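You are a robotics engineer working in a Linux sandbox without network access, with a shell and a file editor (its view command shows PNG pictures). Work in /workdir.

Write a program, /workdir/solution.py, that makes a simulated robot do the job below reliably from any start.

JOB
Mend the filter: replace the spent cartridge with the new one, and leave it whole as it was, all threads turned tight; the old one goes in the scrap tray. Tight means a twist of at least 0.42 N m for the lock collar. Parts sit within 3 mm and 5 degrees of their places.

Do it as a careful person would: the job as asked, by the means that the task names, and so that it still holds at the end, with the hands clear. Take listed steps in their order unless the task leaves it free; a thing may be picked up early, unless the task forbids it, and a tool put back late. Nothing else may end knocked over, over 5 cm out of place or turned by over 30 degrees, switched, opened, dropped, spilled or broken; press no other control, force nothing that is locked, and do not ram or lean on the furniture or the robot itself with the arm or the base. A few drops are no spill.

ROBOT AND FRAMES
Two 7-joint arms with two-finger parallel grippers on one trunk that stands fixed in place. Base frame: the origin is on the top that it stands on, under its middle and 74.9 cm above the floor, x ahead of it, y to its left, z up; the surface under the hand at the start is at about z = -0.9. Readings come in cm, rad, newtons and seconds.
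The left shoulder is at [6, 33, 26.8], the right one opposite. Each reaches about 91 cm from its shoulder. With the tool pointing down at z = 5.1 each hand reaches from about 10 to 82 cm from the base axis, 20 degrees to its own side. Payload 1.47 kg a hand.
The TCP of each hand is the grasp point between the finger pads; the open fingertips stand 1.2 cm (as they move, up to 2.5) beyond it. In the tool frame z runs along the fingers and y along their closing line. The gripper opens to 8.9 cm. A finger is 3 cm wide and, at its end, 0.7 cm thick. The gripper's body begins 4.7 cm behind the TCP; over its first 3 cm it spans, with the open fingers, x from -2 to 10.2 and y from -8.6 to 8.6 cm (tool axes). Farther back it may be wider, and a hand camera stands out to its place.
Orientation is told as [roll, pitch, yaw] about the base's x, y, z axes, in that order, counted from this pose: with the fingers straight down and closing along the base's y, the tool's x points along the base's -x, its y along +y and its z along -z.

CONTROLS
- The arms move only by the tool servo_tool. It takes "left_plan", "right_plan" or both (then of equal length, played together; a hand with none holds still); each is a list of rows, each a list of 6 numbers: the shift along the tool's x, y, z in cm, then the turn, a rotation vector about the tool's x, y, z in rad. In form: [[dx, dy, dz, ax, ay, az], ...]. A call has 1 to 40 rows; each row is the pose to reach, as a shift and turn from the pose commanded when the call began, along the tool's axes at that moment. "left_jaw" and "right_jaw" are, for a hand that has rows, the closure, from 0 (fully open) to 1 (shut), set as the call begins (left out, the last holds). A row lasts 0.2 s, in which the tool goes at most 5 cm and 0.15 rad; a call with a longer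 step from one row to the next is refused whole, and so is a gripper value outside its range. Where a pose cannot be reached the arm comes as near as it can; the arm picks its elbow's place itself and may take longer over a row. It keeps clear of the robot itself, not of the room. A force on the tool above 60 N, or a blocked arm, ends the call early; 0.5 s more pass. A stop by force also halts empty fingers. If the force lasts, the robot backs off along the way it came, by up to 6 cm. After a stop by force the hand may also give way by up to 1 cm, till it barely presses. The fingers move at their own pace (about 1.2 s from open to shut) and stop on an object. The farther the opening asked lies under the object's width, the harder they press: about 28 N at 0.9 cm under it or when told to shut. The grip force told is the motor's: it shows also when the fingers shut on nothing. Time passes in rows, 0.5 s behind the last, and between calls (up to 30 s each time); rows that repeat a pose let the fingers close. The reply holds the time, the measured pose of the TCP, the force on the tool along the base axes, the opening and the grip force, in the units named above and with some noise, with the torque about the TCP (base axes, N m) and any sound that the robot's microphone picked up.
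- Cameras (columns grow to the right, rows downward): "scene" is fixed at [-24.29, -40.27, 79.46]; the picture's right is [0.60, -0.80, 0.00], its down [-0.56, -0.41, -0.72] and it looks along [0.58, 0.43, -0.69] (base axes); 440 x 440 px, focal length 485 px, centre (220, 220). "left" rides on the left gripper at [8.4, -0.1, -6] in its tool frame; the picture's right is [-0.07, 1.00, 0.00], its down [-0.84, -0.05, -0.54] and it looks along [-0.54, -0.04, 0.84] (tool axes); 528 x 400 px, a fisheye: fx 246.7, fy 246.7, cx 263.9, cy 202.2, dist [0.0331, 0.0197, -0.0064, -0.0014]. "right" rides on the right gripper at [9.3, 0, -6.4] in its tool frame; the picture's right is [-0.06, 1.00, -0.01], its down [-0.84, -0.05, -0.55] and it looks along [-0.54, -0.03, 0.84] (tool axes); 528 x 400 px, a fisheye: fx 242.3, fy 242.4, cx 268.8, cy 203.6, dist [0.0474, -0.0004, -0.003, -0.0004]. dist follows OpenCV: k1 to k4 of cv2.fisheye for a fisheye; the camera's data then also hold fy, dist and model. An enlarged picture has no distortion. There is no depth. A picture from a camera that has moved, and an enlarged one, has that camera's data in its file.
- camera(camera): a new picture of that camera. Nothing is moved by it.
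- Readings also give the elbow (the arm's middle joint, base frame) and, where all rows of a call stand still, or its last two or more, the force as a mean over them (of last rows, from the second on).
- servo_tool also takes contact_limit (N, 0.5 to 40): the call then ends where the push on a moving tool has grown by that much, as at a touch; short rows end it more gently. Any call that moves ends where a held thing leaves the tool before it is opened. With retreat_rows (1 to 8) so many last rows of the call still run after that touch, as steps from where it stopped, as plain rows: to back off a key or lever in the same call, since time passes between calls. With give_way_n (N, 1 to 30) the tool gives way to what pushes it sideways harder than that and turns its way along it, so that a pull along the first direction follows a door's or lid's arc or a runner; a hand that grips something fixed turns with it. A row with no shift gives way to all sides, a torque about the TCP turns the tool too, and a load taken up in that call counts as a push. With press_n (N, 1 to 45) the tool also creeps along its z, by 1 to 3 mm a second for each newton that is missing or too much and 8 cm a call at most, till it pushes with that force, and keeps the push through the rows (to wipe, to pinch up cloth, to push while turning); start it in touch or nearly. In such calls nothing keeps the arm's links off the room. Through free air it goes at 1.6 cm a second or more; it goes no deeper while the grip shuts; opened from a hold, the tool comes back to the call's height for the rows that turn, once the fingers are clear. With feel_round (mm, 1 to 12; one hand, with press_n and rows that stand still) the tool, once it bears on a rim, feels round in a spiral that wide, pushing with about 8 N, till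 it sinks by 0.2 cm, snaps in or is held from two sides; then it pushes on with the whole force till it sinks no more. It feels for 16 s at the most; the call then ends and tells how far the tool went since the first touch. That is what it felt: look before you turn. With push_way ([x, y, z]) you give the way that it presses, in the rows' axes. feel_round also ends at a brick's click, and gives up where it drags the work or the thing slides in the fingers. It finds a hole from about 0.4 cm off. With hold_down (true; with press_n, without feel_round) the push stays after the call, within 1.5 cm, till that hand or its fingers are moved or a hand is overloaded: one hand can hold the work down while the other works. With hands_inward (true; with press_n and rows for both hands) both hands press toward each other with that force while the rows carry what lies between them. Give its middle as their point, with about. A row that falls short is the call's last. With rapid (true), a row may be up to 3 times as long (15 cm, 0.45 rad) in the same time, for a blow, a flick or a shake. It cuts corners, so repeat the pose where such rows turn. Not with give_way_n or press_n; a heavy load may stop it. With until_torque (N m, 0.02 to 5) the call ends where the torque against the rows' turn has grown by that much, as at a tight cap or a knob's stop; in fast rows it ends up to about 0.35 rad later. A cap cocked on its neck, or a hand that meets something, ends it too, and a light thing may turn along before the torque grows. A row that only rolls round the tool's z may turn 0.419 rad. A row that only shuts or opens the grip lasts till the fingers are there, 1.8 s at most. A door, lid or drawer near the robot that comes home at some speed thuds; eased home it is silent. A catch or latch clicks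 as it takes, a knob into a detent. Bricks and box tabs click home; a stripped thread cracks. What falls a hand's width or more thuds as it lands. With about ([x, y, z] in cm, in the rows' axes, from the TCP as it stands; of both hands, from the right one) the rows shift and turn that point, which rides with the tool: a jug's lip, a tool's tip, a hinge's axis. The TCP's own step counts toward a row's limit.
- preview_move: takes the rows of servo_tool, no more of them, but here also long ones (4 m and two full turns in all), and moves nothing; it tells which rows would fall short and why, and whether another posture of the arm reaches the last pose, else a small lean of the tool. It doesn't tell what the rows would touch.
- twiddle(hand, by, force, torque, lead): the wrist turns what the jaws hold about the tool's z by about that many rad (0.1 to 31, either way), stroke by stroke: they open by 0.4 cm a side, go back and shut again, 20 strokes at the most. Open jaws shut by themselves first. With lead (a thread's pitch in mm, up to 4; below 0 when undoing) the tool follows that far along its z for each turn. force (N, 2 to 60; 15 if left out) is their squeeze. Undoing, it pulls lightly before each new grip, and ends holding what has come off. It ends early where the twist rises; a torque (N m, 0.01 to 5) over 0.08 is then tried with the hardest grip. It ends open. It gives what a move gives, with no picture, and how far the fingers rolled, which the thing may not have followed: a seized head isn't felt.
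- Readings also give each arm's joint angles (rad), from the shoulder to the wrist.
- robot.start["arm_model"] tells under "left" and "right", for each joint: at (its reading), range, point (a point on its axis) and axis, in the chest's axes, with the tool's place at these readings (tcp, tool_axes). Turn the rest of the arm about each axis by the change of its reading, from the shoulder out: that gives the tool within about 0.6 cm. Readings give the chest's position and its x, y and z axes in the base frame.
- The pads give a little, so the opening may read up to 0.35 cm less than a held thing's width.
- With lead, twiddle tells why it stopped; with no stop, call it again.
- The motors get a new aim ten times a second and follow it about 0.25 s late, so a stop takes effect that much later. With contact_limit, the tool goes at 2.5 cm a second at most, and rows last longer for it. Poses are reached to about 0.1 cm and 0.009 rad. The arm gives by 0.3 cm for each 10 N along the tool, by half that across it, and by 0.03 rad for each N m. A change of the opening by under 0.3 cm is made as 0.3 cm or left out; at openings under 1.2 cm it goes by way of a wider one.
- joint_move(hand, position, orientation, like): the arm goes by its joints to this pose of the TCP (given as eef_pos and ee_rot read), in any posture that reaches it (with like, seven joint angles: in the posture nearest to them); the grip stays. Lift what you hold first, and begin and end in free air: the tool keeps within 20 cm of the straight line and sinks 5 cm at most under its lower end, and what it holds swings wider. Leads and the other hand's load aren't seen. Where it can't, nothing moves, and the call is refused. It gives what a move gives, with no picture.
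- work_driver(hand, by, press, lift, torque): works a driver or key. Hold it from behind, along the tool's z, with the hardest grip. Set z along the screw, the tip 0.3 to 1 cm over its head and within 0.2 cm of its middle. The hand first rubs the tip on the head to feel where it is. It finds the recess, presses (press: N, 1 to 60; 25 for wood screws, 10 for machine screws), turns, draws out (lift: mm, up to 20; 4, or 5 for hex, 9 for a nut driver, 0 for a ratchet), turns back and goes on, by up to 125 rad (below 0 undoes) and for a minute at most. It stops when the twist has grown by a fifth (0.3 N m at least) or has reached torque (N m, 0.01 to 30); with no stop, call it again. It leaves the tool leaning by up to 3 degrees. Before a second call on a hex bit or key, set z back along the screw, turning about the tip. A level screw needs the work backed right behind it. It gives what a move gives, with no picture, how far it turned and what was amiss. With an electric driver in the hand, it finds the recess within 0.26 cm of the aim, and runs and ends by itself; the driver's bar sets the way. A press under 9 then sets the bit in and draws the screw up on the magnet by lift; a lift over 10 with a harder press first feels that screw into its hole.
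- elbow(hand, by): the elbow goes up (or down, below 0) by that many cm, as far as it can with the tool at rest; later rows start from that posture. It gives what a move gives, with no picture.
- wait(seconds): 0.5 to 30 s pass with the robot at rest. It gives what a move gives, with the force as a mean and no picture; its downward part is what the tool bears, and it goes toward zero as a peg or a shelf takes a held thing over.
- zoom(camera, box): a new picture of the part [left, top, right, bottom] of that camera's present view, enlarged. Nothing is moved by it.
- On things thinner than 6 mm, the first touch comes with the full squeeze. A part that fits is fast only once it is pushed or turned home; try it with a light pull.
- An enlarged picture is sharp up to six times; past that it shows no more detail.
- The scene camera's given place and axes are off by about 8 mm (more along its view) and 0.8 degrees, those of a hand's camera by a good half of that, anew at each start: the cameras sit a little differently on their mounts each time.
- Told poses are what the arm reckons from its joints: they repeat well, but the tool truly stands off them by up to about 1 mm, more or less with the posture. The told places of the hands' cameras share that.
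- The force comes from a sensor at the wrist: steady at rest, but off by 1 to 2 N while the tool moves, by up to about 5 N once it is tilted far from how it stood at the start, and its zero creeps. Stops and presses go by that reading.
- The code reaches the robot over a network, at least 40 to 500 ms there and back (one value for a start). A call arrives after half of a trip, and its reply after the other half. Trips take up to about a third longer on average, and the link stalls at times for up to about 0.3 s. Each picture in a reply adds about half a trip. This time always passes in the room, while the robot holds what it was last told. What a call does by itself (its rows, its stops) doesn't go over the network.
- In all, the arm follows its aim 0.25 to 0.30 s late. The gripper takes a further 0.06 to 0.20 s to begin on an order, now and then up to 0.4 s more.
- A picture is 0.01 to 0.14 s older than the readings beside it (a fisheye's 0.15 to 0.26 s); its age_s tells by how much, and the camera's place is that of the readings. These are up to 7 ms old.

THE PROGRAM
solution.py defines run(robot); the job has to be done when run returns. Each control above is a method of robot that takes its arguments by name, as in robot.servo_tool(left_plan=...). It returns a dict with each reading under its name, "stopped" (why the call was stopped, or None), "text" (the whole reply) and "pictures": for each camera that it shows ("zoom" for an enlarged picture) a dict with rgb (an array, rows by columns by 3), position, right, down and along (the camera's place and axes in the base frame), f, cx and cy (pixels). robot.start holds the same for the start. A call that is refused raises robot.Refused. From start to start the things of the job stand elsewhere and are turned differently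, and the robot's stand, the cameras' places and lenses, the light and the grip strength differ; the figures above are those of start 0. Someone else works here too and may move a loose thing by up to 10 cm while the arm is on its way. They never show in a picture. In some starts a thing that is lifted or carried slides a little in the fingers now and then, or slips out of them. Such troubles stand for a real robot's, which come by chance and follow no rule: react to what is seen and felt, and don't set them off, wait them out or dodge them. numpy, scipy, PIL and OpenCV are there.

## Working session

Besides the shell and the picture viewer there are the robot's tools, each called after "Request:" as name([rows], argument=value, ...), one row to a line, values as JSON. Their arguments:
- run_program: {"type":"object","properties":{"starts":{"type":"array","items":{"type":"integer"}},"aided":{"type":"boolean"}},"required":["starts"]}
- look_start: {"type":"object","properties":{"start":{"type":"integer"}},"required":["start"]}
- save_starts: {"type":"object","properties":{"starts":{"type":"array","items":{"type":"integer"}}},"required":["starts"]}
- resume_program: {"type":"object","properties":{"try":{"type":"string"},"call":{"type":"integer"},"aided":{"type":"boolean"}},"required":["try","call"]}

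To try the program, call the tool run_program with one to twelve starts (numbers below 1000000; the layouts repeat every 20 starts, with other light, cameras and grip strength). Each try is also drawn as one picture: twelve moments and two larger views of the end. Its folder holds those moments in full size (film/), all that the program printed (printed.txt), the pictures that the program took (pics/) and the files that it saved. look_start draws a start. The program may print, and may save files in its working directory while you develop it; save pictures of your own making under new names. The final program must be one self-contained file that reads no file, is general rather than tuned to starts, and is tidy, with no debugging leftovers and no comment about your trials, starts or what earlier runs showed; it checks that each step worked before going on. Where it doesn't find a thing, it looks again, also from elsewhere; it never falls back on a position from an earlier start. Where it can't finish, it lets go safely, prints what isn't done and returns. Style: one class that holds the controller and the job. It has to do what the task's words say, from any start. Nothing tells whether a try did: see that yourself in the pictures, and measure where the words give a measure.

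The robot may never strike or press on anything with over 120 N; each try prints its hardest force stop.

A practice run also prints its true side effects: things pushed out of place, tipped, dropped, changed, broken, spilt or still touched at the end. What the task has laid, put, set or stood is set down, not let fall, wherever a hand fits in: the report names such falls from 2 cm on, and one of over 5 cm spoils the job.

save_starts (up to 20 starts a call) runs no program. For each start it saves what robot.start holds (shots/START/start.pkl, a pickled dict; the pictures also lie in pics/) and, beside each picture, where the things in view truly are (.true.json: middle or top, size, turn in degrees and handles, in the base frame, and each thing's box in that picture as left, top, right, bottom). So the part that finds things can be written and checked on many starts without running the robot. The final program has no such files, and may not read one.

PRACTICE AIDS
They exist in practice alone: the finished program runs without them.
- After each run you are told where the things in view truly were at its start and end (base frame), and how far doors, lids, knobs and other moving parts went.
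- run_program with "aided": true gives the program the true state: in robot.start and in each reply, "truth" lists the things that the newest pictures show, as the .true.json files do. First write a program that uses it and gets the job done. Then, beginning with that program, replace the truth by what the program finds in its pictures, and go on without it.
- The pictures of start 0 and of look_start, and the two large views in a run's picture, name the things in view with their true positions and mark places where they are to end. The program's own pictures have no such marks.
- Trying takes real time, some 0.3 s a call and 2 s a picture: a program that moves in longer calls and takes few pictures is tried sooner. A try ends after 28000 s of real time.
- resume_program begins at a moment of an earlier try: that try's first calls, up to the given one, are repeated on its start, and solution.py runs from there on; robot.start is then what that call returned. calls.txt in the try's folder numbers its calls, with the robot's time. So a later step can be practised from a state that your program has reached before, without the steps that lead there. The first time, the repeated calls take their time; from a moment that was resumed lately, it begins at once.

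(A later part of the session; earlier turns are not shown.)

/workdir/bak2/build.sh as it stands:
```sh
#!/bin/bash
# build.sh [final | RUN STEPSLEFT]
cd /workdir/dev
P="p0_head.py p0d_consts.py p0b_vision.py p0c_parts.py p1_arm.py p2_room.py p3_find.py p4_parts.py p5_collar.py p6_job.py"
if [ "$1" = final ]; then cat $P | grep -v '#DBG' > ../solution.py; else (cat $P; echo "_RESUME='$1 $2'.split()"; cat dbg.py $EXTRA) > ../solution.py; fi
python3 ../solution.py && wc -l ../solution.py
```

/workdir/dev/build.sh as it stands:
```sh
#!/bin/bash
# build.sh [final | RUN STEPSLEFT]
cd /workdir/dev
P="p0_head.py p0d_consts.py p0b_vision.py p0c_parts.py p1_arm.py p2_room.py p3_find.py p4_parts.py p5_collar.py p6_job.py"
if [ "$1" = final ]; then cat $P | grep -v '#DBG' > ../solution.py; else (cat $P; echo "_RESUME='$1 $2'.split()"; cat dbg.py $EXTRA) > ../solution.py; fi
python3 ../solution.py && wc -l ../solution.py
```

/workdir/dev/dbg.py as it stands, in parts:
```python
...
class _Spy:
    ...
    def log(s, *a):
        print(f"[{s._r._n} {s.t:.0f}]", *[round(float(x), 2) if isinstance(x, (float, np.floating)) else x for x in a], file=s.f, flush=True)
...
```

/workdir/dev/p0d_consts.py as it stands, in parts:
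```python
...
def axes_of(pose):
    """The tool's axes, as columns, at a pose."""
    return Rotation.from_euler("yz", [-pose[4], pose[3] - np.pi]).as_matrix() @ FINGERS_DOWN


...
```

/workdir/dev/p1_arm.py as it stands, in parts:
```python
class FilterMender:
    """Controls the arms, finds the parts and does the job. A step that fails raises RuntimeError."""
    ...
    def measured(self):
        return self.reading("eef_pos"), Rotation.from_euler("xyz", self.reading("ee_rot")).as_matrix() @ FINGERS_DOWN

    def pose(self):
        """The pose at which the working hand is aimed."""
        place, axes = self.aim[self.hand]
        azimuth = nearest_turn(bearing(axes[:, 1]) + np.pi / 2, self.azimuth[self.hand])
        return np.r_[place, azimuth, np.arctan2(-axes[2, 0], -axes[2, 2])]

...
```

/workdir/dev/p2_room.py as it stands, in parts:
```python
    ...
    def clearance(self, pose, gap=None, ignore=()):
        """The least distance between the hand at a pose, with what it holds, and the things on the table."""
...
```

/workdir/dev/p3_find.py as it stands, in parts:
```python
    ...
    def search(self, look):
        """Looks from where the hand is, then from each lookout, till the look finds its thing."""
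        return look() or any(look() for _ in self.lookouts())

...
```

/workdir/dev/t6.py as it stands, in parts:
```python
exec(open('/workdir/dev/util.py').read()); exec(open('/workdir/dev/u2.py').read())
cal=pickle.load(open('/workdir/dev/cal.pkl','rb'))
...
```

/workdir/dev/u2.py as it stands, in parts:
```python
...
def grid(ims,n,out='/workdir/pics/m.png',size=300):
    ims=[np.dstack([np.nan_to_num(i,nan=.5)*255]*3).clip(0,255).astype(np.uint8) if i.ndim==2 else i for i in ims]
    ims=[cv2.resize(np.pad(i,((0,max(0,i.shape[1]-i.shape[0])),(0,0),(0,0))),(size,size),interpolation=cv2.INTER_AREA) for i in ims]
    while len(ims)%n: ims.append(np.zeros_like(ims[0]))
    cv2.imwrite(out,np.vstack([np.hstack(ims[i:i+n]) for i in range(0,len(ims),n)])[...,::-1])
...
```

View /workdir/runs/040_start208/film.png

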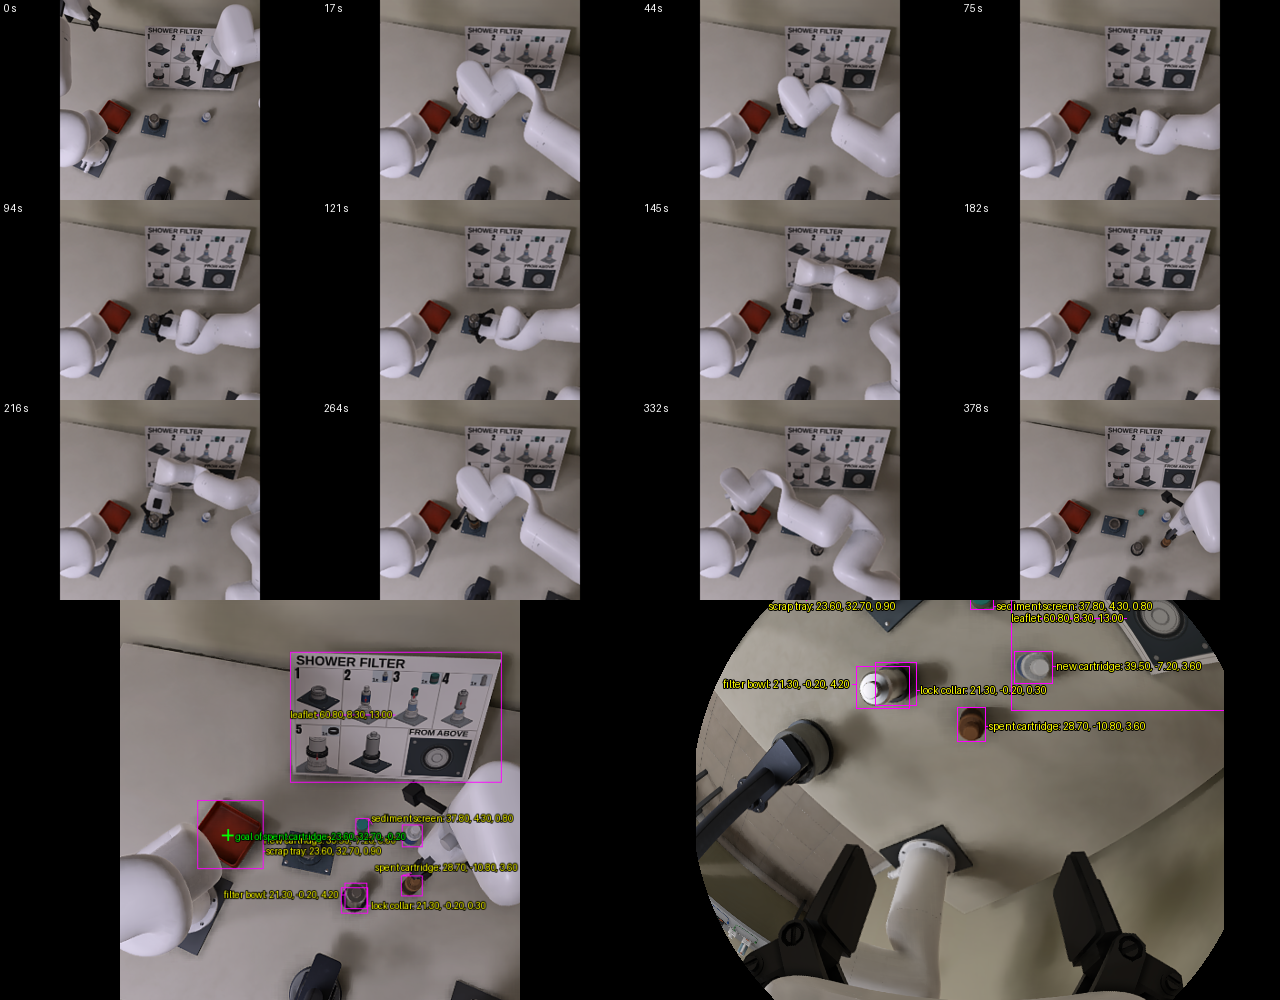

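View /workdir/runs/040_start200/film.png

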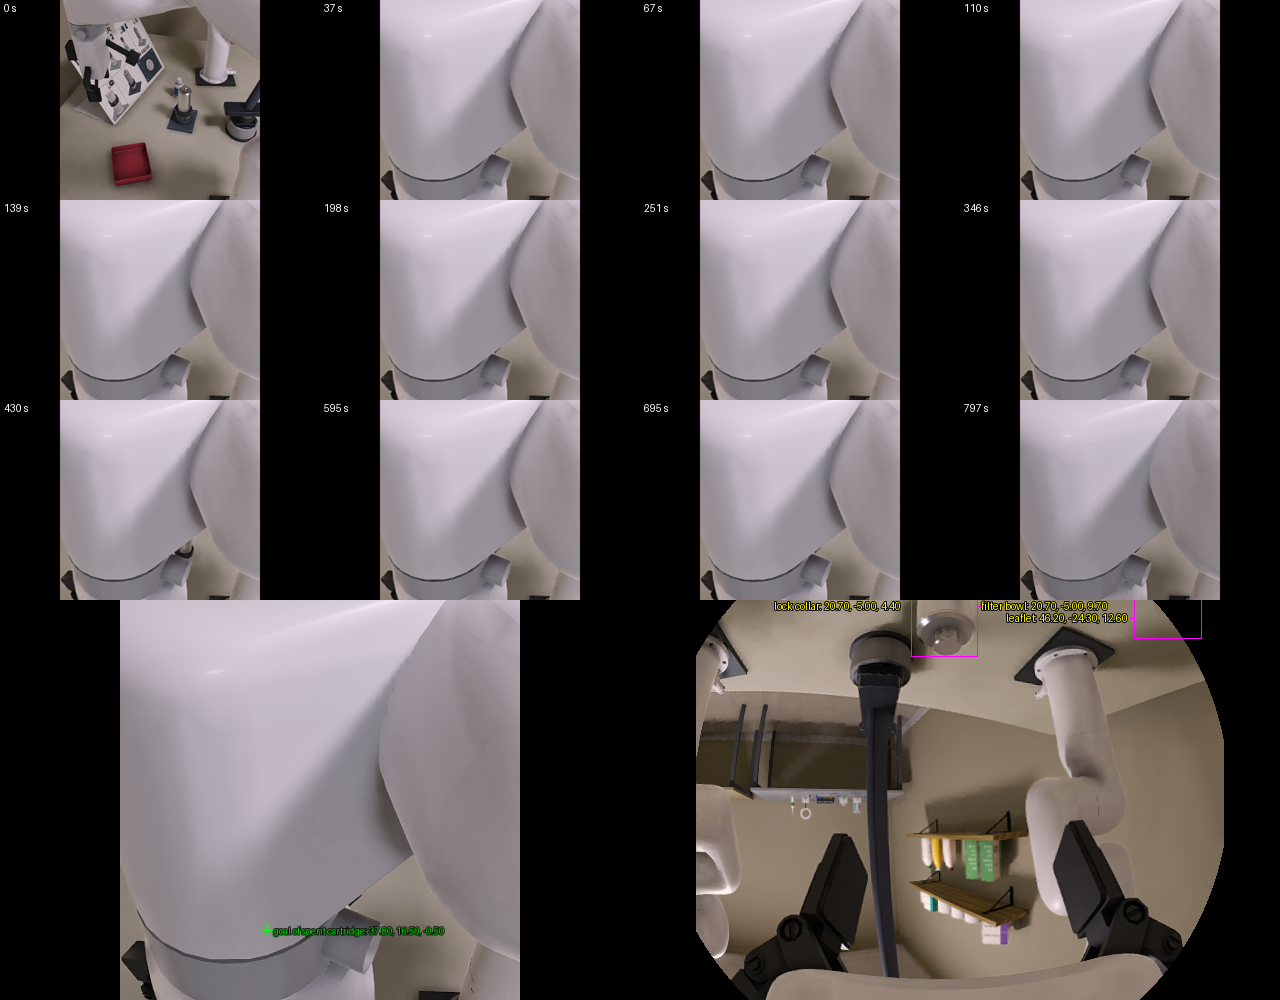

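```bash
cd /workdir && cp solution.py /workdir/sol_040.py && tail -58 runs/040_start208/calls.txt | tr '\n' ';'; dev/build.sh
```

```text
118 282.2 s servo_tool;119 283.7 s servo_tool;120 286.5 s servo_tool;121 288.1 s servo_tool;122 291.3 s servo_tool;123 292.3 s servo_tool;124 296.2 s servo_tool;125 297.2 s servo_tool;126 301.9 s servo_tool;127 302.9 s servo_tool;128 304.5 s servo_tool;129 306.4 s servo_tool;130 309.2 s servo_tool;131 310.6 s servo_tool;132 314.9 s servo_tool;133 316.5 s servo_tool;134 319.5 s servo_tool;135 320.5 s servo_tool;136 323.2 s servo_tool;137 324.2 s servo_tool;138 325.3 s servo_tool;139 326.3 s servo_tool;140 327.5 s servo_tool;141 328.8 s servo_tool;142 330.0 s servo_tool;143 331.1 s servo_tool;144 332.3 s servo_tool;145 333.6 s servo_tool;146 334.9 s servo_tool;147 335.9 s servo_tool;148 337.2 s servo_tool;149 338.5 s servo_tool;150 339.8 s servo_tool;151 340.8 s servo_tool;152 341.9 s servo_tool;153 343.0 s servo_tool;154 344.1 s servo_tool;155 345.1 s servo_tool;156 346.2 s servo_tool;157 347.2 s servo_tool;158 348.3 s servo_tool;159 349.3 s servo_tool;160 350.4 s servo_tool;161 351.5 s servo_tool;162 352.6 s servo_tool;163 353.6 s servo_tool;164 354.6 s servo_tool;165 355.6 s servo_tool;166 356.7 s servo_tool;167 357.7 s servo_tool;168 363.5 s servo_tool;169 364.5 s servo_tool;170 369.2 s servo_tool;171 370.2 s servo_tool;172 371.8 s servo_tool;173 374.0 s servo_tool;174 375.7 s servo_tool;175 378.3 s servo_tool;1280 ../solution.py
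```

Request:
run_program(starts=[208,209], aided=true)

```text
start 208: the program ran to its end; ended at 443 s after 207 calls; force stops 0; side effects: none; picture: runs/041_start208/film.png
truly, at the start (base frame, cm): new cartridge middle [39.5, -7.2, 3.6], turned 115.0 degrees; filter bowl middle [27.3, 13.2, 9.2], turned -79.0 degrees; lock collar middle [27.3, 13.2, 4.2], turned -79.0 degrees; scrap top [23.6, 32.7, -0.2], turned -97.0 degrees; leaflet middle [60.8, 8.3, 13.0], turned -70.0 degrees
truly, at the end (base frame, cm): new cartridge middle [39.5, -7.2, 3.6], turned 115.0 degrees; sediment screen middle [39.3, 4.3, 0.8], turned -122.0 degrees; filter bowl middle [21.4, -0.2, 4.2], turned -96.0 degrees; lock collar middle [21.4, -0.3, 0.3], turned -104.0 degrees; spent cartridge middle [28.8, -10.8, 3.6], turned -128.0 degrees; scrap top [23.6, 32.7, -0.2], turned -97.0 degrees; leaflet middle [60.8, 8.3, 13.0], turned -70.0 degrees; scrap tray middle [23.6, 32.7, 0.9], turned -97.0 degrees
Stopped: the spent cartridge couldn't be put in its place. Not done: put the spent cartridge in the scrap tray; put the new cartridge in; put the screen back; put the bowl back; screw the lock collar tight.

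start 209: the program ran to its end; ended at 1155 s after 719 calls; force stops 0; side effects: none; picture: runs/041_start209/film.png
truly, at the start (base frame, cm): new cartridge middle [33.3, -17.9, 3.9], turned -5.0 degrees; filter bowl middle [30.8, -8.4, 10.1], turned -94.0 degrees; lock collar middle [30.8, -8.4, 4.7], turned -94.0 degrees; scrap top [28.9, 8.7, -0.3], turned -70.0 degrees; leaflet middle [56.9, -20.2, 12.8], turned -96.0 degrees; scrap tray middle [28.9, 8.7, 0.7], turned -70.0 degrees
truly, at the end (base frame, cm): new cartridge middle [30.8, -8.4, 8.1], turned -6.0 degrees; filter bowl middle [30.7, -8.4, 10.1], turned -120.0 degrees; lock collar middle [30.8, -8.4, 4.7], turned -58.0 degrees; spent cartridge middle [29.0, 8.9, 4.3], turned -94.0 degrees; scrap top [28.9, 8.7, -0.3], turned -70.0 degrees; leaflet middle [56.9, -20.2, 12.8], turned -96.0 degrees; scrap tray middle [28.9, 8.7, 0.7], turned -70.0 degrees
The lock collar stands fast at 0.96 N m, after 3.1 turns.
```

```bash
cd /workdir && grep -A50 '== 5' runs/041_start208/log.txt | cut -c1-200; grep -E 'tray \{' runs/041_start208/log.txt | cut -c1-100; echo; grep -E 'sweep|==' runs/041_start209/log.txt; grep -A40 '== 1 ' runs/041_start209/log.txt | cut -c1-200
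```

```text
[140 307] == 5 put the spent cartridge in the scrap tray call 139
[145 318]    gripped [27.25 13.28  8.61] F [-0.1  0.3  0.7] gap 3.51 23.7 REL (array([-0.08,  0.02, -0.01]), 0)
[146 321]       T spent cartridge [27.4, 13.2, 11.8] tilt 0 [7.5, 16.0]
[148 322]    carry [27.28 13.28 12.96] F [ 0.3 -0.3 -0.1] gap 3.51 22.7 REL (array([-0.1 ,  0.09,  0.04]), 0)
[149 325]       T spent cartridge [24.0, 31.6, 12.9] tilt 0 [8.7, 17.1]
[149 325]   short [23.84 32.32 14.13  0.7   0.  ] [23.98 31.64 14.12  0.75 -0.  ] None
[150 328]       T spent cartridge [23.9, 32.0, 17.9] tilt 0 [13.7, 22.2]
[150 328]   short [23.84 32.32 14.13  0.7   0.  ] [23.87 32.02 19.16  0.72  0.  ] None
[151 329]   short [23.85 32.32 14.13  0.7   0.  ] [23.87 32.02 19.16  0.72  0.  ] None
[152 329]    carried [23.87 32.02 19.16] F [0.  0.  0.1] gap 3.51 23.7 REL (array([0.02, 0.04, 0.04]), 0)
[154 330]    carry [23.87 32.02 19.16] F [ 0.   0.1 -0.1] gap 3.51 23.3 REL (array([0.02, 0.04, 0.04]), 0)
[155 332]   short [23.85 32.32 14.13  0.25  0.  ] [23.87 32.02 19.16  0.72  0.  ] None
[156 333]   short [23.85 32.32 14.13  0.25  0.  ] [23.87 32.02 19.16  0.72  0.  ] None
[157 334]   short [23.85 32.32 14.13  0.25  0.  ] [23.87 32.02 19.16  0.72  0.  ] None
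[158 334]    carried [23.87 32.02 19.16] F [-0.1  0.   0.1] gap 3.51 23.1 REL (array([0.02, 0.04, 0.04]), 0)
[160 336]    carry [23.87 32.02 19.16] F [-0.2  0.1 -0.1] gap 3.51 23.0 REL (array([0.02, 0.04, 0.04]), 0)
[161 338]   short [23.84 32.31 14.13 -0.35  0.  ] [23.87 32.02 19.16  0.72  0.  ] None
[162 339]   short [23.84 32.31 14.13 -0.35  0.  ] [23.87 32.02 19.16  0.72  0.  ] None
[163 340]   short [23.84 32.31 14.13 -0.35  0.  ] [23.87 32.02 19.16  0.72  0.  ] None
[164 340]    carried [23.87 32.02 19.16] F [-0.1  0.1  0.1] gap 3.51 23.2 REL (array([0.02, 0.04, 0.04]), 0)
[166 342]    carry [23.87 32.02 19.16] F [0.  0.1 0.1] gap 3.51 23.7 REL (array([0.02, 0.04, 0.04]), 0)
[167 343]   short [23.84 32.31 14.13 -0.8   0.  ] [23.87 32.02 19.16  0.72  0.  ] None
[168 345]   short [23.84 32.31 14.13 -0.8   0.  ] [23.87 32.02 19.16  0.72  0.  ] None
[169 346]   short [23.84 32.31 14.13 -0.8   0.  ] [23.87 32.02 19.16  0.72  0.  ] None
[170 346]    carried [23.87 32.02 19.16] F [0.  0.1 0.1] gap 3.51 23.4 REL (array([0.02, 0.04, 0.04]), 0)
[172 347]    carry [23.87 32.02 19.16] F [0.  0.2 0.1] gap 3.51 23.8 REL (array([0.02, 0.04, 0.04]), 0)
[172 347] ! HIGH 36.16
[173 353]       T spent cartridge [22.9, 28.5, 28.3] tilt 0 [24.0, 32.5]
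[173 353]   short [23.83 32.32 14.13  2.2   0.  ] [22.83 28.56 29.45  2.2   0.  ] None
[174 356]       T spent cartridge [23.0, 28.8, 28.2] tilt 0 [24.0, 32.5]
[174 356]   short [23.83 32.32 14.13  2.2   0.  ] [22.87 28.87 29.45  2.2  -0.  ] None
[175 358]   short [23.83 32.32 14.13  2.2   0.  ] [22.86 28.82 29.49  2.2   0.  ] None
[176 358]    carried [22.86 28.82 29.49] F [ 0.   0.  -0.5] gap 3.51 23.8 REL (array([-0.09,  0.1 , -0.03]), 0)
[178 359]    carry [22.88 28.82 29.49] F [0.1 0.2 0.1] gap 3.51 23.4 REL (array([-0.07,  0.08, -0.03]), 0)
[178 359] ! TIGHT 0.05 0.05
[179 370]       T spent cartridge [23.1, 29.5, 24.2] tilt 0 [20.0, 28.5]
[179 370]   short [23.84 32.32 14.12  1.15  0.  ] [23.05 29.58 25.43  1.16  0.  ] None
[179 370] ! TIGHT 0.05 0.05
[180 380]       T spent cartridge [23.2, 29.4, 24.4] tilt 0 [20.2, 28.6]
[180 380]   short [23.84 32.32 14.13  1.15  0.  ] [23.11 29.43 25.59  1.16  0.  ] None
[180 380] ! TIGHT 0.05 0.05
[181 391]   short [23.84 32.32 14.13  1.15  0.  ] [23.04 29.47 25.64  1.15  0.  ] None
[182 391]    carried [23.04 29.47 25.64] F [0.1 0.1 0. ] gap 3.51 23.2 REL (array([-0.03,  0.09,  0.02]), 0)
[184 392]    carry [23.03 29.47 25.64] F [ 0.2 -0.1 -0.1] gap 3.51 23.4 REL (array([-0.03,  0.1 ,  0.02]), 0)
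[184 392] ! TIGHT -0.41 -0.41
[185 401]       T spent cartridge [22.7, 28.0, 29.7] tilt 0 [25.5, 34.0]
[185 401]   short [23.83 32.33 14.13  1.75  0.  ] [22.62 28.11 30.96  1.76 -0.  ] None
[185 401] ! TIGHT -0.41 -0.41
[186 405]       T spent cartridge [22.9, 28.5, 29.5] tilt 0 [25.3, 33.7]
[186 405]   short [23.83 32.33 14.13  1.75  0.  ] [22.86 28.56 30.71  1.76  0.  ] None
[186 405] ! TIGHT -0.41 -0.41
[102 236]   tray {'middle': array([23.83, 32.31]), 'turn': np.float64(1.4343502004510684), 'half': a

[1 0] == 11 get the hands ready call 0
[3 6] == 10 find the filter and the new cartridge call 2
[31 56] == 9 make room round the filter call 30
[50 98] == 8 unscrew the lock collar call 49
[50 98] sweep [-93. -18.]
[150 327] == 7 take the bowl off call 149
[175 374] == 6 take the screen off call 174
[192 403] == 5 put the spent cartridge in the scrap tray call 191
[215 438] == 4 put the new cartridge in call 214
[241 487] == 3 put the screen back call 240
[266 532] == 2 put the bowl back call 265
[291 586] == 1 screw the lock collar tight call 290
[291 586] sweep [-93. -18.]
[291 586] == 1 screw the lock collar tight call 290
[291 586] sweep [-93. -18.]
[298 605]   idle [0.1  0.09 0.15 0.23 0.2 ]
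[299 607]   stroke 0.0 0.18 [ 0.3  1.2 -0.8] 6.24
[300 610]      1.3 -0.02
[306 619]   idle [0.07 0.11 0.2  0.23 0.18]
[307 621]   stroke 1.3 0.17 [ 0.2  0.9 -0.6] 6.24
[308 622]   short [30.68 -9.62  6.   -1.62  0.83] [31.94 -8.79  6.11 -0.35  0.83] stopped in row 3 (right hand): the torque grew by the amount asked; the commanded pose is now the measured one
[308 622]      1.34 0.05
[309 624]      1.4 0.07
[310 625]      1.46 0.0
[311 626]      1.52 0.03
[312 627]      1.58 0.06
[313 628]      1.64 -0.02
[314 629]      1.7 0.01
[315 631]      1.76 -0.0
[316 632]      1.82 -0.03
[317 633]      1.88 0.05
[318 634]      1.94 -0.03
[319 635]      2.0 0.01
[320 636]      2.06 0.04
[321 638]      2.12 0.02
[322 639]      2.18 -0.01
[323 640]      2.24 0.08
[324 641]      2.3 0.02
[325 642]      2.36 -0.01
[326 644]      2.42 0.06
[327 645]      2.48 0.01
[328 646]      2.54 -0.01
[329 647]      2.6 0.03
[335 657]   idle [0.08 0.11 0.11 0.18 0.21]
[336 659]   stroke 2.6 0.21 [ 0.2  1.7 -0.4] 6.16
[337 660]      2.66 -0.04
[338 661]      2.72 0.02
[339 662]      2.78 -0.01
[340 664]      2.84 -0.02
[341 665]      2.9 0.03
[342 666]      2.96 0.07
[343 667]      3.02 0.06
[344 668]      3.08 0.03
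[345 670]      3.14 0.06
```

```bash
cd /workdir && cat > dev/x6.py <<'E'
def _cp2(self,steps):
    self.state.update(self.robot.start); self.aim['right']=self.measured(); self.azimuth['right']=0.7
    print(self.pose(), self.state['left_joint angles'], self.state['left_elbow'], self.state['left_eef_pos'], self.state['left_ee_rot'], self.state['right_joint angles'])
    place,axes=self.aim['right']
    for z in (5,14,20):
      for az in (-.8,-.4,0,.25,.5,.7,1.2,1.7,2.2,2.7,3.1):
        g=np.array([23.84,32.32,z,az,0]); path=[np.r_[self.pose()[:2],z,az,0],g]
        rows=[np.r_[(p[:3]-place)@axes,Rotation.from_matrix(axes.T@axes_of(p)).as_rotvec()].tolist() for p in path]
        t=self.robot.preview_move(right_plan=rows)['text']
        self.log(z,az,self.clearance(g,6,['tray']),t[:260].replace('\n',' '))
    raise KeyError
FilterMender.checkpoint=_cp2
E
EXTRA=x6.py dev/build.sh 041_start208 5
```

```text
1292 ../solution.py
```

Request:
resume_program(try="041_start208", call=147, aided=true)

```text
start 208: the program ran to its end; ended at 332 s after 33 calls; force stops 0; side effects: sf spent is still touched; picture: runs/042_start208/film.png
truly, at the start (base frame, cm): new cartridge middle [39.5, -7.2, 3.6], turned 115.0 degrees; filter bowl middle [27.3, 13.2, 9.2], turned -79.0 degrees; lock collar middle [27.3, 13.2, 4.2], turned -79.0 degrees; scrap top [23.6, 32.7, -0.2], turned -97.0 degrees; leaflet middle [60.8, 8.3, 13.0], turned -70.0 degrees
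truly, at the end (base frame, cm): new cartridge middle [39.5, -7.2, 3.6], turned 115.0 degrees; sediment screen middle [39.3, 4.3, 0.8], turned -122.0 degrees; filter bowl middle [21.4, -0.2, 4.2], turned -96.0 degrees; lock collar middle [21.4, -0.3, 0.3], turned -104.0 degrees; spent cartridge middle [27.4, 13.2, 11.7], turned -79.0 degrees; scrap top [23.6, 32.7, -0.2], turned -97.0 degrees; scrap tray middle [23.6, 32.7, 0.9], turned -97.0 degrees; leaflet middle [60.8, 8.3, 13.0], turned -70.0 degrees
[27.28 13.27 12.94  1.89  0.  ] [-1.086, -0.543, 0.255, 2.086, 0.131, 1.583, 1.937] [2.1, 22.78, 54.51] [30.02, 53.95, 38.01] [0.002, -0.002, -0.341] [0.864, 0.258, 0.291, 2.026, -0.098, 0.873, -0.679]
Traceback (most recent call last):
  File "solution.py", line 1277, in run
    try: _run(spy)
         ~~~~^^^^^
  File "solution.py", line 1219, in run
    FilterMender(robot).mend()
    ~~~~~~~~~~~~~~~~~~~~~~~~^^
  File "solution.py", line 1209, in mend
    self.checkpoint(steps)  #DBG
    ~~~~~~~~~~~~~~~^^^^^^^
  File "solution.py", line 1291, in _cp2
    raise KeyError
KeyError
```

```bash
cd /workdir && grep -v ' T ' runs/042_start208/log.txt | head -36 | cut -c1-280
```

```text
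[2 322] 5 -0.8 1.85 every row is in reach
[3 322] 5 -0.4 1.85 every row is in reach
[4 322] 5 0 1.76 every row is in reach
[5 322] 5 0.25 1.85 every row is in reach
[6 322] 5 0.5 1.85 every row is in reach
[7 322] 5 0.7 1.85 every row is in reach
[8 322] 5 1.2 -0.1 every row is in reach
[9 322] 5 1.7 -0.51 every row is in reach
[10 322] 5 2.2 1.37 every row is in reach
[11 322] 5 2.7 -2.31 every row is in reach
[12 322] 5 3.1 -3.75 right hand would fall short: row 2 (row 2: the arm would meet the other arm; short by 1.2 cm and 0.0 rad; no clear posture reaches the last pose from here; it does with the tool turned by [0.192, 0.175, 0.0] rad about the base axes)
[13 322] 14 -0.8 1.85 every row is in reach
[14 322] 14 -0.4 1.85 right hand would fall short: row 2 (row 2: the arm would meet the other arm; short by 4.1 cm and 0.0 rad; another posture of the arm reaches the last pose)
[15 322] 14 0 1.76 right hand would fall short: row 2 (row 2: the arm would meet the other arm; short by 3.0 cm and 0.0 rad; no clear posture reaches the last pose from here; it does with the tool turned by [0.192, 0.192, 0.0] rad about the base axes)
[16 322] 14 0.25 1.85 right hand would fall short: row 2 (row 2: the arm would meet the other arm; short by 4.1 cm and 0.0 rad; no clear posture reaches the last pose from here; it does with the tool turned by [0.262, 0.07, 0.0] rad about the base axes)
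[17 322] 14 0.5 1.85 right hand would fall short: row 2 (row 2: the arm would meet the other arm; short by 3.0 cm and 0.0 rad; no clear posture reaches the last pose from here; it does with the tool turned by [0.227, 0.122, 0.0] rad about the base axes)
[18 322] 14 0.7 1.85 right hand would fall short: row 2 (row 2: the arm would meet the other arm; short by 1.5 cm and 0.0 rad; no clear posture reaches the last pose from here; it does with the tool turned by [0.192, 0.175, 0.0] rad about the base axes)
[19 322] 14 1.2 -0.1 every row is in reach
[20 322] 14 1.7 -0.51 every row is in reach
[21 322] 14 2.2 1.37 every row is in reach
[22 322] 14 2.7 -2.31 right hand would fall short: row 2 (row 2: the arm would meet the other arm; short by 11.5 cm and 0.0 rad; another posture of the arm reaches the last pose)
[23 322] 14 3.1 -3.75 right hand would fall short: row 2 (row 2: the arm would meet the other arm; short by 8.8 cm and 0.0 rad; no clear posture reaches the last pose from here)
[24 322] 20 -0.8 2.17 every row is in reach
[25 322] 20 -0.4 2.04 every row is in reach
[26 322] 20 0 1.76 every row is in reach
[27 322] 20 0.25 1.94 every row is in reach
[28 322] 20 0.5 2.38 right hand would fall short: row 2 (row 2: the arm would meet the other arm; short by 2.1 cm and 0.0 rad; another posture of the arm reaches the last pose)
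[29 322] 20 0.7 2.31 every row is in reach
[30 322] 20 1.2 -0.1 right hand would fall short: row 2 (row 2: the arm would meet the other arm; short by 6.5 cm and 0.0 rad; another posture of the arm reaches the last pose)
[31 322] 20 1.7 -0.51 right hand would fall short: row 2 (row 2: the arm would meet the other arm; short by 5.5 cm and 0.0 rad; no clear posture reaches the last pose from here; it does with the tool turned by [0.314, 0.419, 0.0] rad about the base axes)
[32 322] 20 2.2 1.37 right hand would fall short: row 2 (row 2: the arm would meet the other arm; short by 1.7 cm and 0.0 rad; no clear posture reaches the last pose from here; it does with the tool turned by [0.209, 0.157, 0.0] rad about the base axes)
[33 322] 20 2.7 -2.31 right hand would fall short: row 2 (row 2: the arm would meet the other arm; short by 14.1 cm and 0.0 rad; no clear posture reaches the last pose from here)
[34 322] 20 3.1 -3.75 right hand would fall short: row 2 (row 2: the arm would meet the other arm; short by 11.6 cm and 0.0 rad; no clear posture reaches the last pose from here)
[34 322] Traceback (most recent call last):
  File "solution.py", line 1277, in run
    try: _run(spy)
```

```bash
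cd /workdir && grep -B3 -A6 -E 'passed its limit|blocked' runs/033_start106/log.txt | cut -c1-220 | head -40; cat > /tmp/a.py <<'E'
exec(open('/workdir/dev/u2.py').read())
ims=[]
for s in range(20):
    f=glob.glob(f'/workdir/shots/{s}/pics/*left.png') or glob.glob(f'/workdir/shots/{s+20}/pics/*left.png')
    im=cv2.imread(f[0])[...,::-1].copy(); cv2.putText(im,str(s),(10,30),0,1,(255,255,0),2); ims.append(im)
grid(ims,5,size=380)
E
python3 /tmp/a.py; cat dev/kin.py
```

```text
[212 409]       T new cartridge [22.2, -3.8, 3.2] tilt 90 [1.2, 5.3]
[214 410]    carry [22.52 -4.06  4.94] F [ 0.5 -0.8 -0.7] gap 3.43 24.8 REL (array([-0.13,  0.08,  0.17]), 90)
[215 421]       T new cartridge [23.0, -2.1, 30.1] tilt 18 [25.5, 34.7]
[215 421]   short [22.12 -5.09 14.43  1.68 -1.07] [22.4  -3.49 31.06  1.18 -0.75] stopped in row 31 (right hand): the arm was blocked (forearm on something outside); the commanded pose is now the measured one
[216 421]    carried [22.4  -3.49 31.06] F [-0.1  0.5 -0.4] gap 3.43 24.8 REL (array([-0.08,  0.02,  0.14]), 18)
[218 422]    carry [22.4  -3.52 31.04] F [-0.1  0.3 -0.7] gap 3.43 25.2 REL (array([-0.05,  0.01,  0.15]), 18)
[219 424]   elbow -17.14 [ -3.41 -54.79  44.69] [ 1.14 -1.1  -0.12  2.92 -0.02  0.58 -0.13] [ 0.01 -0.03 -0.03] None
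[220 427]       T new cartridge [22.9, -1.3, 30.3] tilt 12 [25.8, 34.9]
[220 427]   short [22.82 -4.85  7.52  2.13 -1.07] [22.78 -2.85 31.15  1.51 -0.86] stopped in row 6 (right hand): the arm was blocked (forearm on something outside); the commanded pose is now the measured one
[221 427]    carried [22.78 -2.85 31.15] F [-0.1  0.2 -0.6] gap 3.43 25.5 REL (array([-0.16,  0.03,  0.14]), 12)
[223 428]    carry [22.79 -2.87 31.15] F [ 0.1  0.  -0.7] gap 3.43 25.2 REL (array([-0.15,  0.02,  0.16]), 12)
[224 430]   elbow -17.83 [ -4.2  -53.12  46.21] [ 1.06 -1.03 -0.18  2.89  0.53  0.6  -0.93] [ 0.01 -0.01 -0.01] None
[225 435]       T new cartridge [21.9, -3.4, 7.0] tilt 0 [2.8, 11.2]
[226 435]    carried [23.35 -4.37  7.49] F [ 0.1 -1.4 -0.8] gap 3.43 24.8 REL (array([-0.13,  0.03,  0.18]), 0)
[228 440]       T new cartridge [21.9, -3.4, 3.2] tilt 0 [-1.0, 7.4]
exec(open('/workdir/dev/util.py').read())
M=pickle.load(open(sorted(glob.glob('/workdir/shots/*/start.pkl'))[0],'rb'))['arm_model']['right']
def fk(q):
    R=np.eye(3); t=np.zeros(3); pts=[]; ax=[]
    for i in range(7):
        p=np.array(M['point'][i]); a=np.array(M['axis'][i]); a=a/np.linalg.norm(a)
        pts.append(R@p+t+[0,0,26.8]); ax.append(R@a)
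        Q=Rotation.from_rotvec(a*(q[i]-M['at'][i])).as_matrix()
        t=R@(p-Q@p)+t; R=R@Q
    return R@M['tcp']+t+[0,0,26.8], R@np.array(M['tool_axes']).T, np.array(pts), np.array(ax)
def jac(q):
    p,R,P,A=fk(q); return np.r_[np.cross(A,p-P).T/25,A.T]
def ik(pose,q,up=True):
    for it in range(200):
        p,R,P,A=fk(q); J=jac(q); e=np.r_[(pose[:3]-p)/25,Rotation.from_matrix(axes_of(pose)@R.T).as_rotvec()]
        g=np.r_[np.cross(A[:3],P[3]-P[:3])[:,2],0,0,0,0]/30*up
        Ji=np.linalg.pinv(J); d=Ji@e+0.5*(g-Ji@J@g); q=q+d/max(1,np.abs(d).max()/0.1)
        if np.abs(d).max()<1e-3: break
    return q
```

View /workdir/pics/m.png

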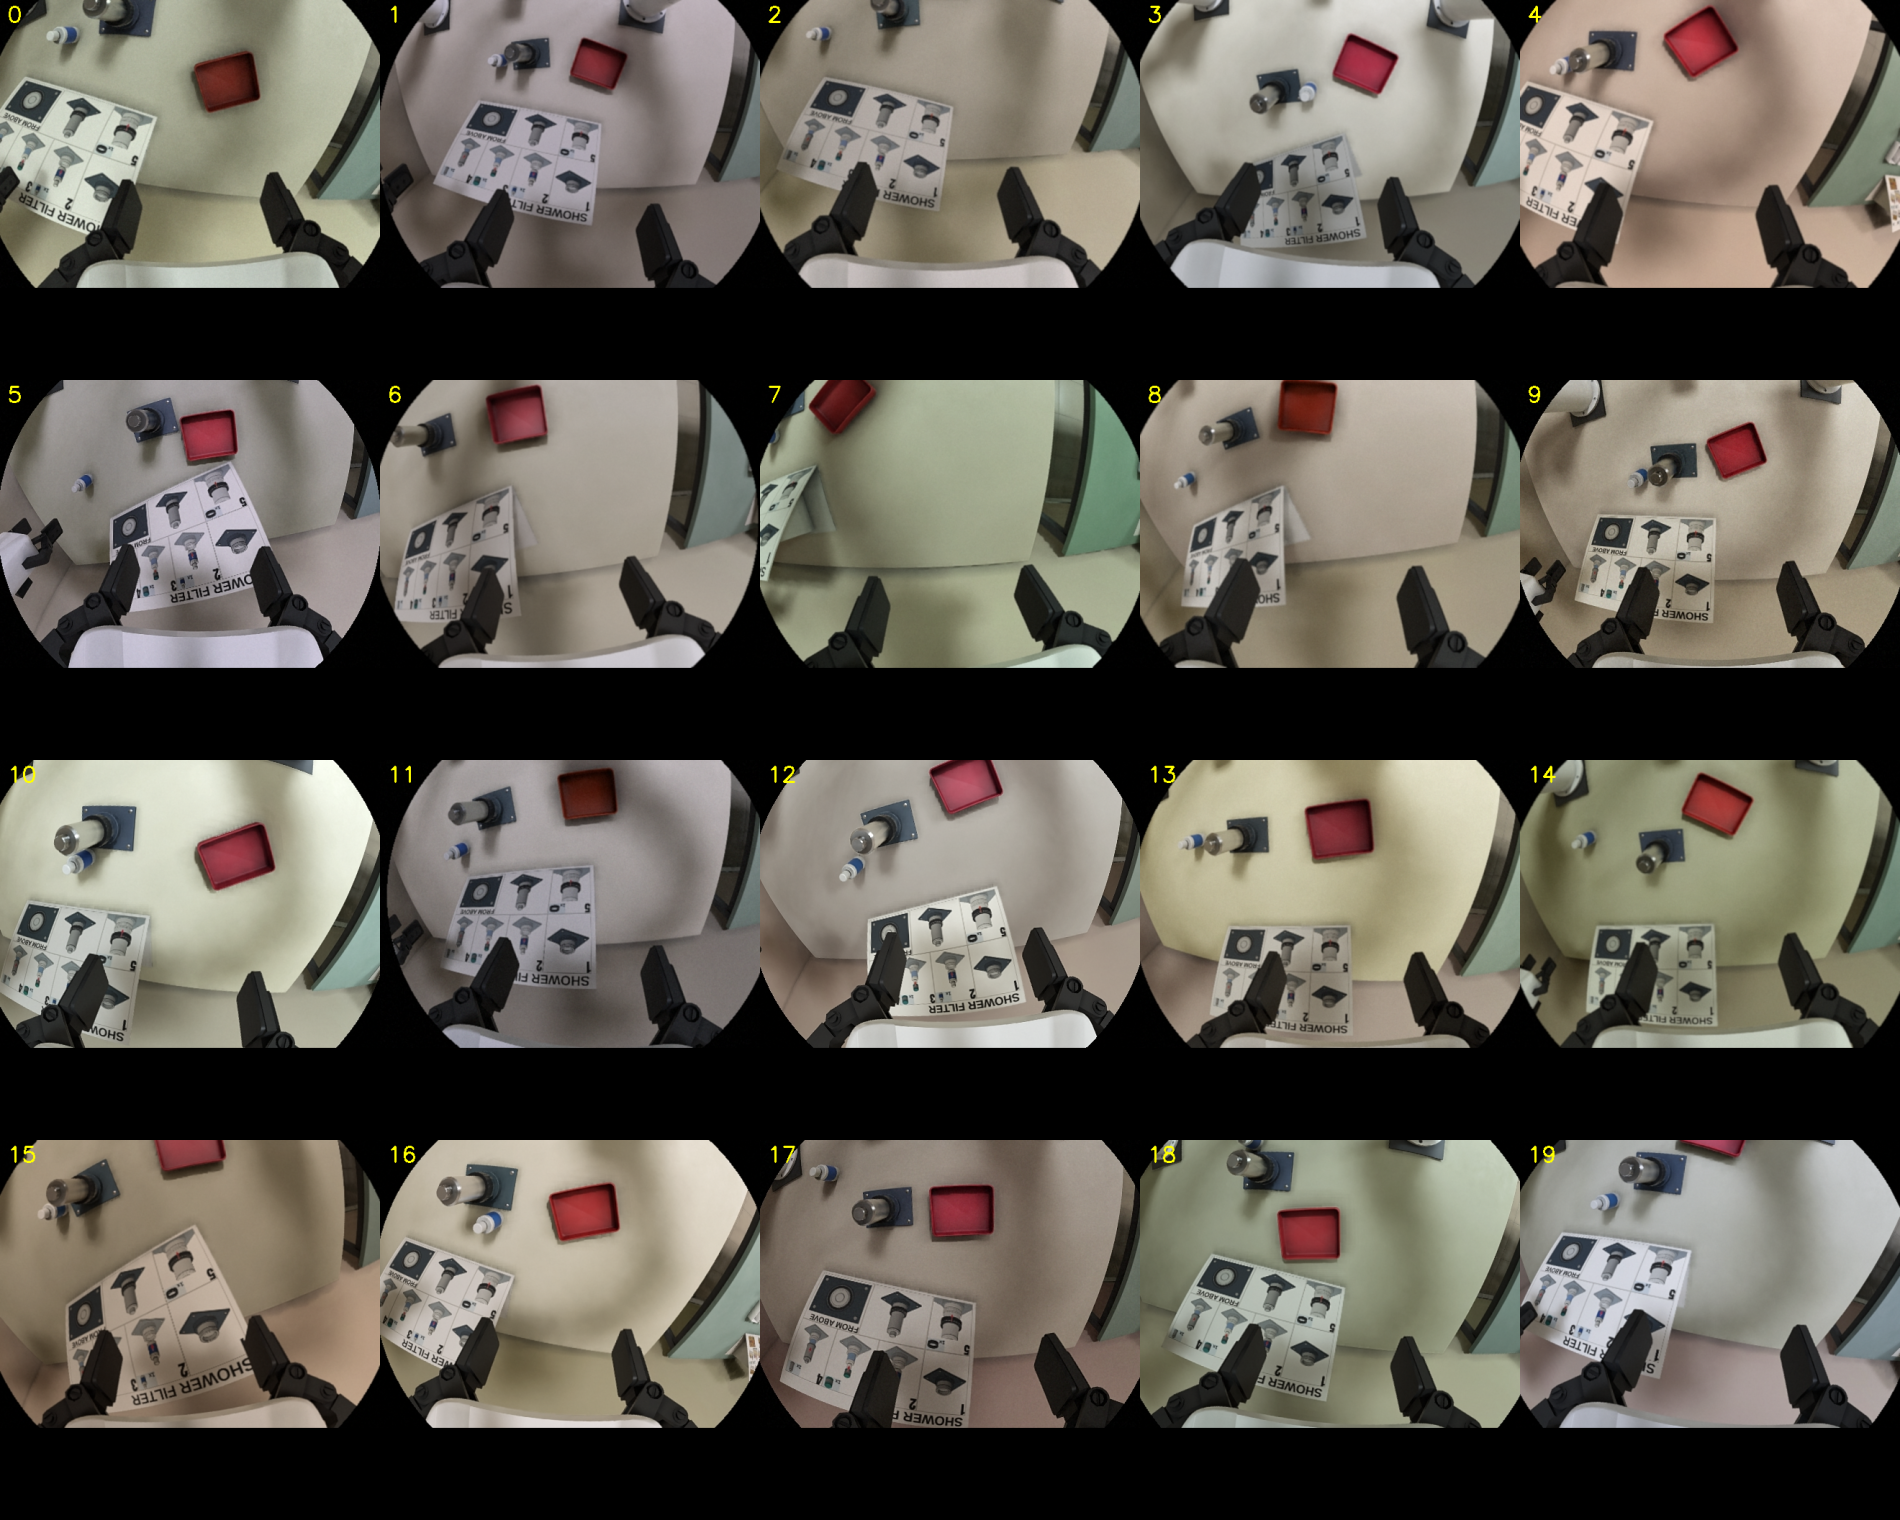

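```bash
cd /workdir && cat > dev/x6.py <<'E'
import re
def _cp2(self,steps):
    self.state.update(self.robot.start); self.aim['right']=self.measured(); self.azimuth['right']=0.7
    place,axes=self.aim['right']
    for pos,like in (((30,54),[-.44,-.53,-.19,2.09,-.1,1.58,1.9]),((20,60),[-1.08,-.5,0,2.1,0,1.6,1.6]),((20,60),[0,-.5,-1.0,2.1,-.4,1.4,1.6]),((20,60),[.8,-.3,-1.8,2.4,-.3,.9,1.6]),((25,62),[0.3,-.4,-1.2,2.1,-.4,1.4,1.6]),((6,65),[-1.57,-.5,0,2.1,0,1.6,1.2])):
      try: r=self.robot.joint_move(hand='left',position=[*pos,38],orientation=[0,0,-.34],like=like)
      except self.robot.Refused as e: self.log('refused',pos,e); continue
      self.log('LEFT',pos,r['left_joint angles'],r['left_elbow'],r['stopped'])
      for z in (5,10,14,20):
        o=[]
        for az in (-.4,0,.5,1.2,2.2):
          g=np.array([15,32.32,z,az,0]); path=[np.r_[self.pose()[:2],z,az,0],g+[12,-2,0,0,0]]+[g+[k,0,0,0,0] for k in range(11,-1,-1)]
          rows=[np.r_[(p[:3]-place)@axes,Rotation.from_matrix(axes.T@axes_of(p)).as_rotvec()].tolist() for p in path]
          t=self.robot.preview_move(right_plan=rows)['text']; m=re.search(r'rows? (\d+)',t)
          o.append(f"{path[int(m.group(1))-1][0]:.0f}{'o' if 'other arm' in t else '?'}" if m else 'all')
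        self.log(z,*o)
    raise KeyError
FilterMender.checkpoint=_cp2
E
EXTRA=x6.py dev/build.sh 041_start208 5
```

```text
1298 ../solution.py
```

Request:
resume_program(try="041_start208", call=147, aided=true)

```text
start 208: the program ran to its end; ended at 366 s after 126 calls; force stops 0; side effects: sf spent is still touched; picture: runs/043_start208/film.png
truly, at the start (base frame, cm): new cartridge middle [39.5, -7.2, 3.6], turned 115.0 degrees; filter bowl middle [27.3, 13.2, 9.2], turned -79.0 degrees; lock collar middle [27.3, 13.2, 4.2], turned -79.0 degrees; scrap top [23.6, 32.7, -0.2], turned -97.0 degrees; leaflet middle [60.8, 8.3, 13.0], turned -70.0 degrees
truly, at the end (base frame, cm): new cartridge middle [39.5, -7.2, 3.6], turned 115.0 degrees; sediment screen middle [39.3, 4.3, 0.8], turned -122.0 degrees; filter bowl middle [21.4, -0.2, 4.2], turned -96.0 degrees; lock collar middle [21.4, -0.3, 0.3], turned -104.0 degrees; spent cartridge middle [27.4, 13.2, 11.7], turned -79.0 degrees; scrap top [23.6, 32.7, -0.2], turned -97.0 degrees; scrap tray middle [23.6, 32.7, 0.9], turned -97.0 degrees; leaflet middle [60.8, 8.3, 13.0], turned -70.0 degrees
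Traceback (most recent call last):
  File "solution.py", line 1277, in run
    try: _run(spy)
         ~~~~^^^^^
  File "solution.py", line 1219, in run
    FilterMender(robot).mend()
    ~~~~~~~~~~~~~~~~~~~~~~~~^^
  File "solution.py", line 1209, in mend
    self.checkpoint(steps)  #DBG
    ~~~~~~~~~~~~~~~^^^^^^^
  File "solution.py", line 1297, in _cp2
    raise KeyError
KeyError
```

```bash
cd /workdir && grep -v ' T ' runs/043_start208/log.txt | head -32 | cut -c1-280
```

```text
[2 324] LEFT (30, 54) [-0.613, -0.52, -0.075, 2.086, -0.037, 1.573, 2.124] [-2.41, 27.59, 54.79] None
[7 324] 5 19o 19o 19o 20? 19o
[12 324] 10 18o 18o 18o 20o 20o
[17 324] 14 19o 20o 20o 19o 19o
[22 324] 20 19o 19o 19o 19o 20o
[23 332] LEFT (20, 60) [-1.094, -0.569, 0.0, 2.122, 0.002, 1.587, 1.707] [0.8, 22.91, 54.28] None
[28 332] 5 22o 22o 22o 22o 22o
[33 332] 10 22o 22o 22o 22o 24o
[38 332] 14 22o 23o 23o 22o 23o
[43 332] 20 22o 23o 23o 22o 24o
[44 339] LEFT (20, 60) [-0.269, -0.705, -0.515, 2.108, -0.326, 1.66, 2.094] [-9.61, 31.4, 52.11] None
[49 339] 5 18? 18? 18? 19o 19o
[54 339] 10 18o 18o 17o 19? 18?
[59 339] 14 17o 18o 18o 19o 17o
[64 339] 20 17o 18o 18o 18o 18o
[65 346] LEFT (20, 60) [-0.01, -0.81, -0.628, 2.089, -0.449, 1.74, 2.246] [-12.3, 35.92, 50.09] None
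[70 346] 5 18o 18o 18o 19? 18?
[75 346] 10 18o 18o 17o 19? 18?
[80 346] 14 18o 18o 17o 19o 17o
[85 346] 20 18o 18o 17o 18o 17o
[86 352] LEFT (25, 62) [-0.03, -0.59, -0.656, 1.997, -0.351, 1.634, 2.182] [-7.01, 35.79, 53.5] None
[91 352] 5 18o 18o 18o 19? 18?
[96 352] 10 18o 18o 17o 19? 18?
[101 352] 14 18o 18o 17o 19o 17o
[106 352] 20 18o 18o 17o 18o 17o
[107 361] LEFT (6, 65) [-1.541, -0.513, -0.023, 2.082, -0.009, 1.573, 1.239] [5.6, 23.2, 54.9] None
[112 361] 5 23o 23o 23o 23o 23o
[117 361] 10 24o 24o 24o 25o 25o
[122 361] 14 25o 25o 25o 25o 24o
[127 361] 20 25o 25o 25o 25o 27o
[127 361] Traceback (most recent call last):
  File "solution.py", line 1277, in run
```

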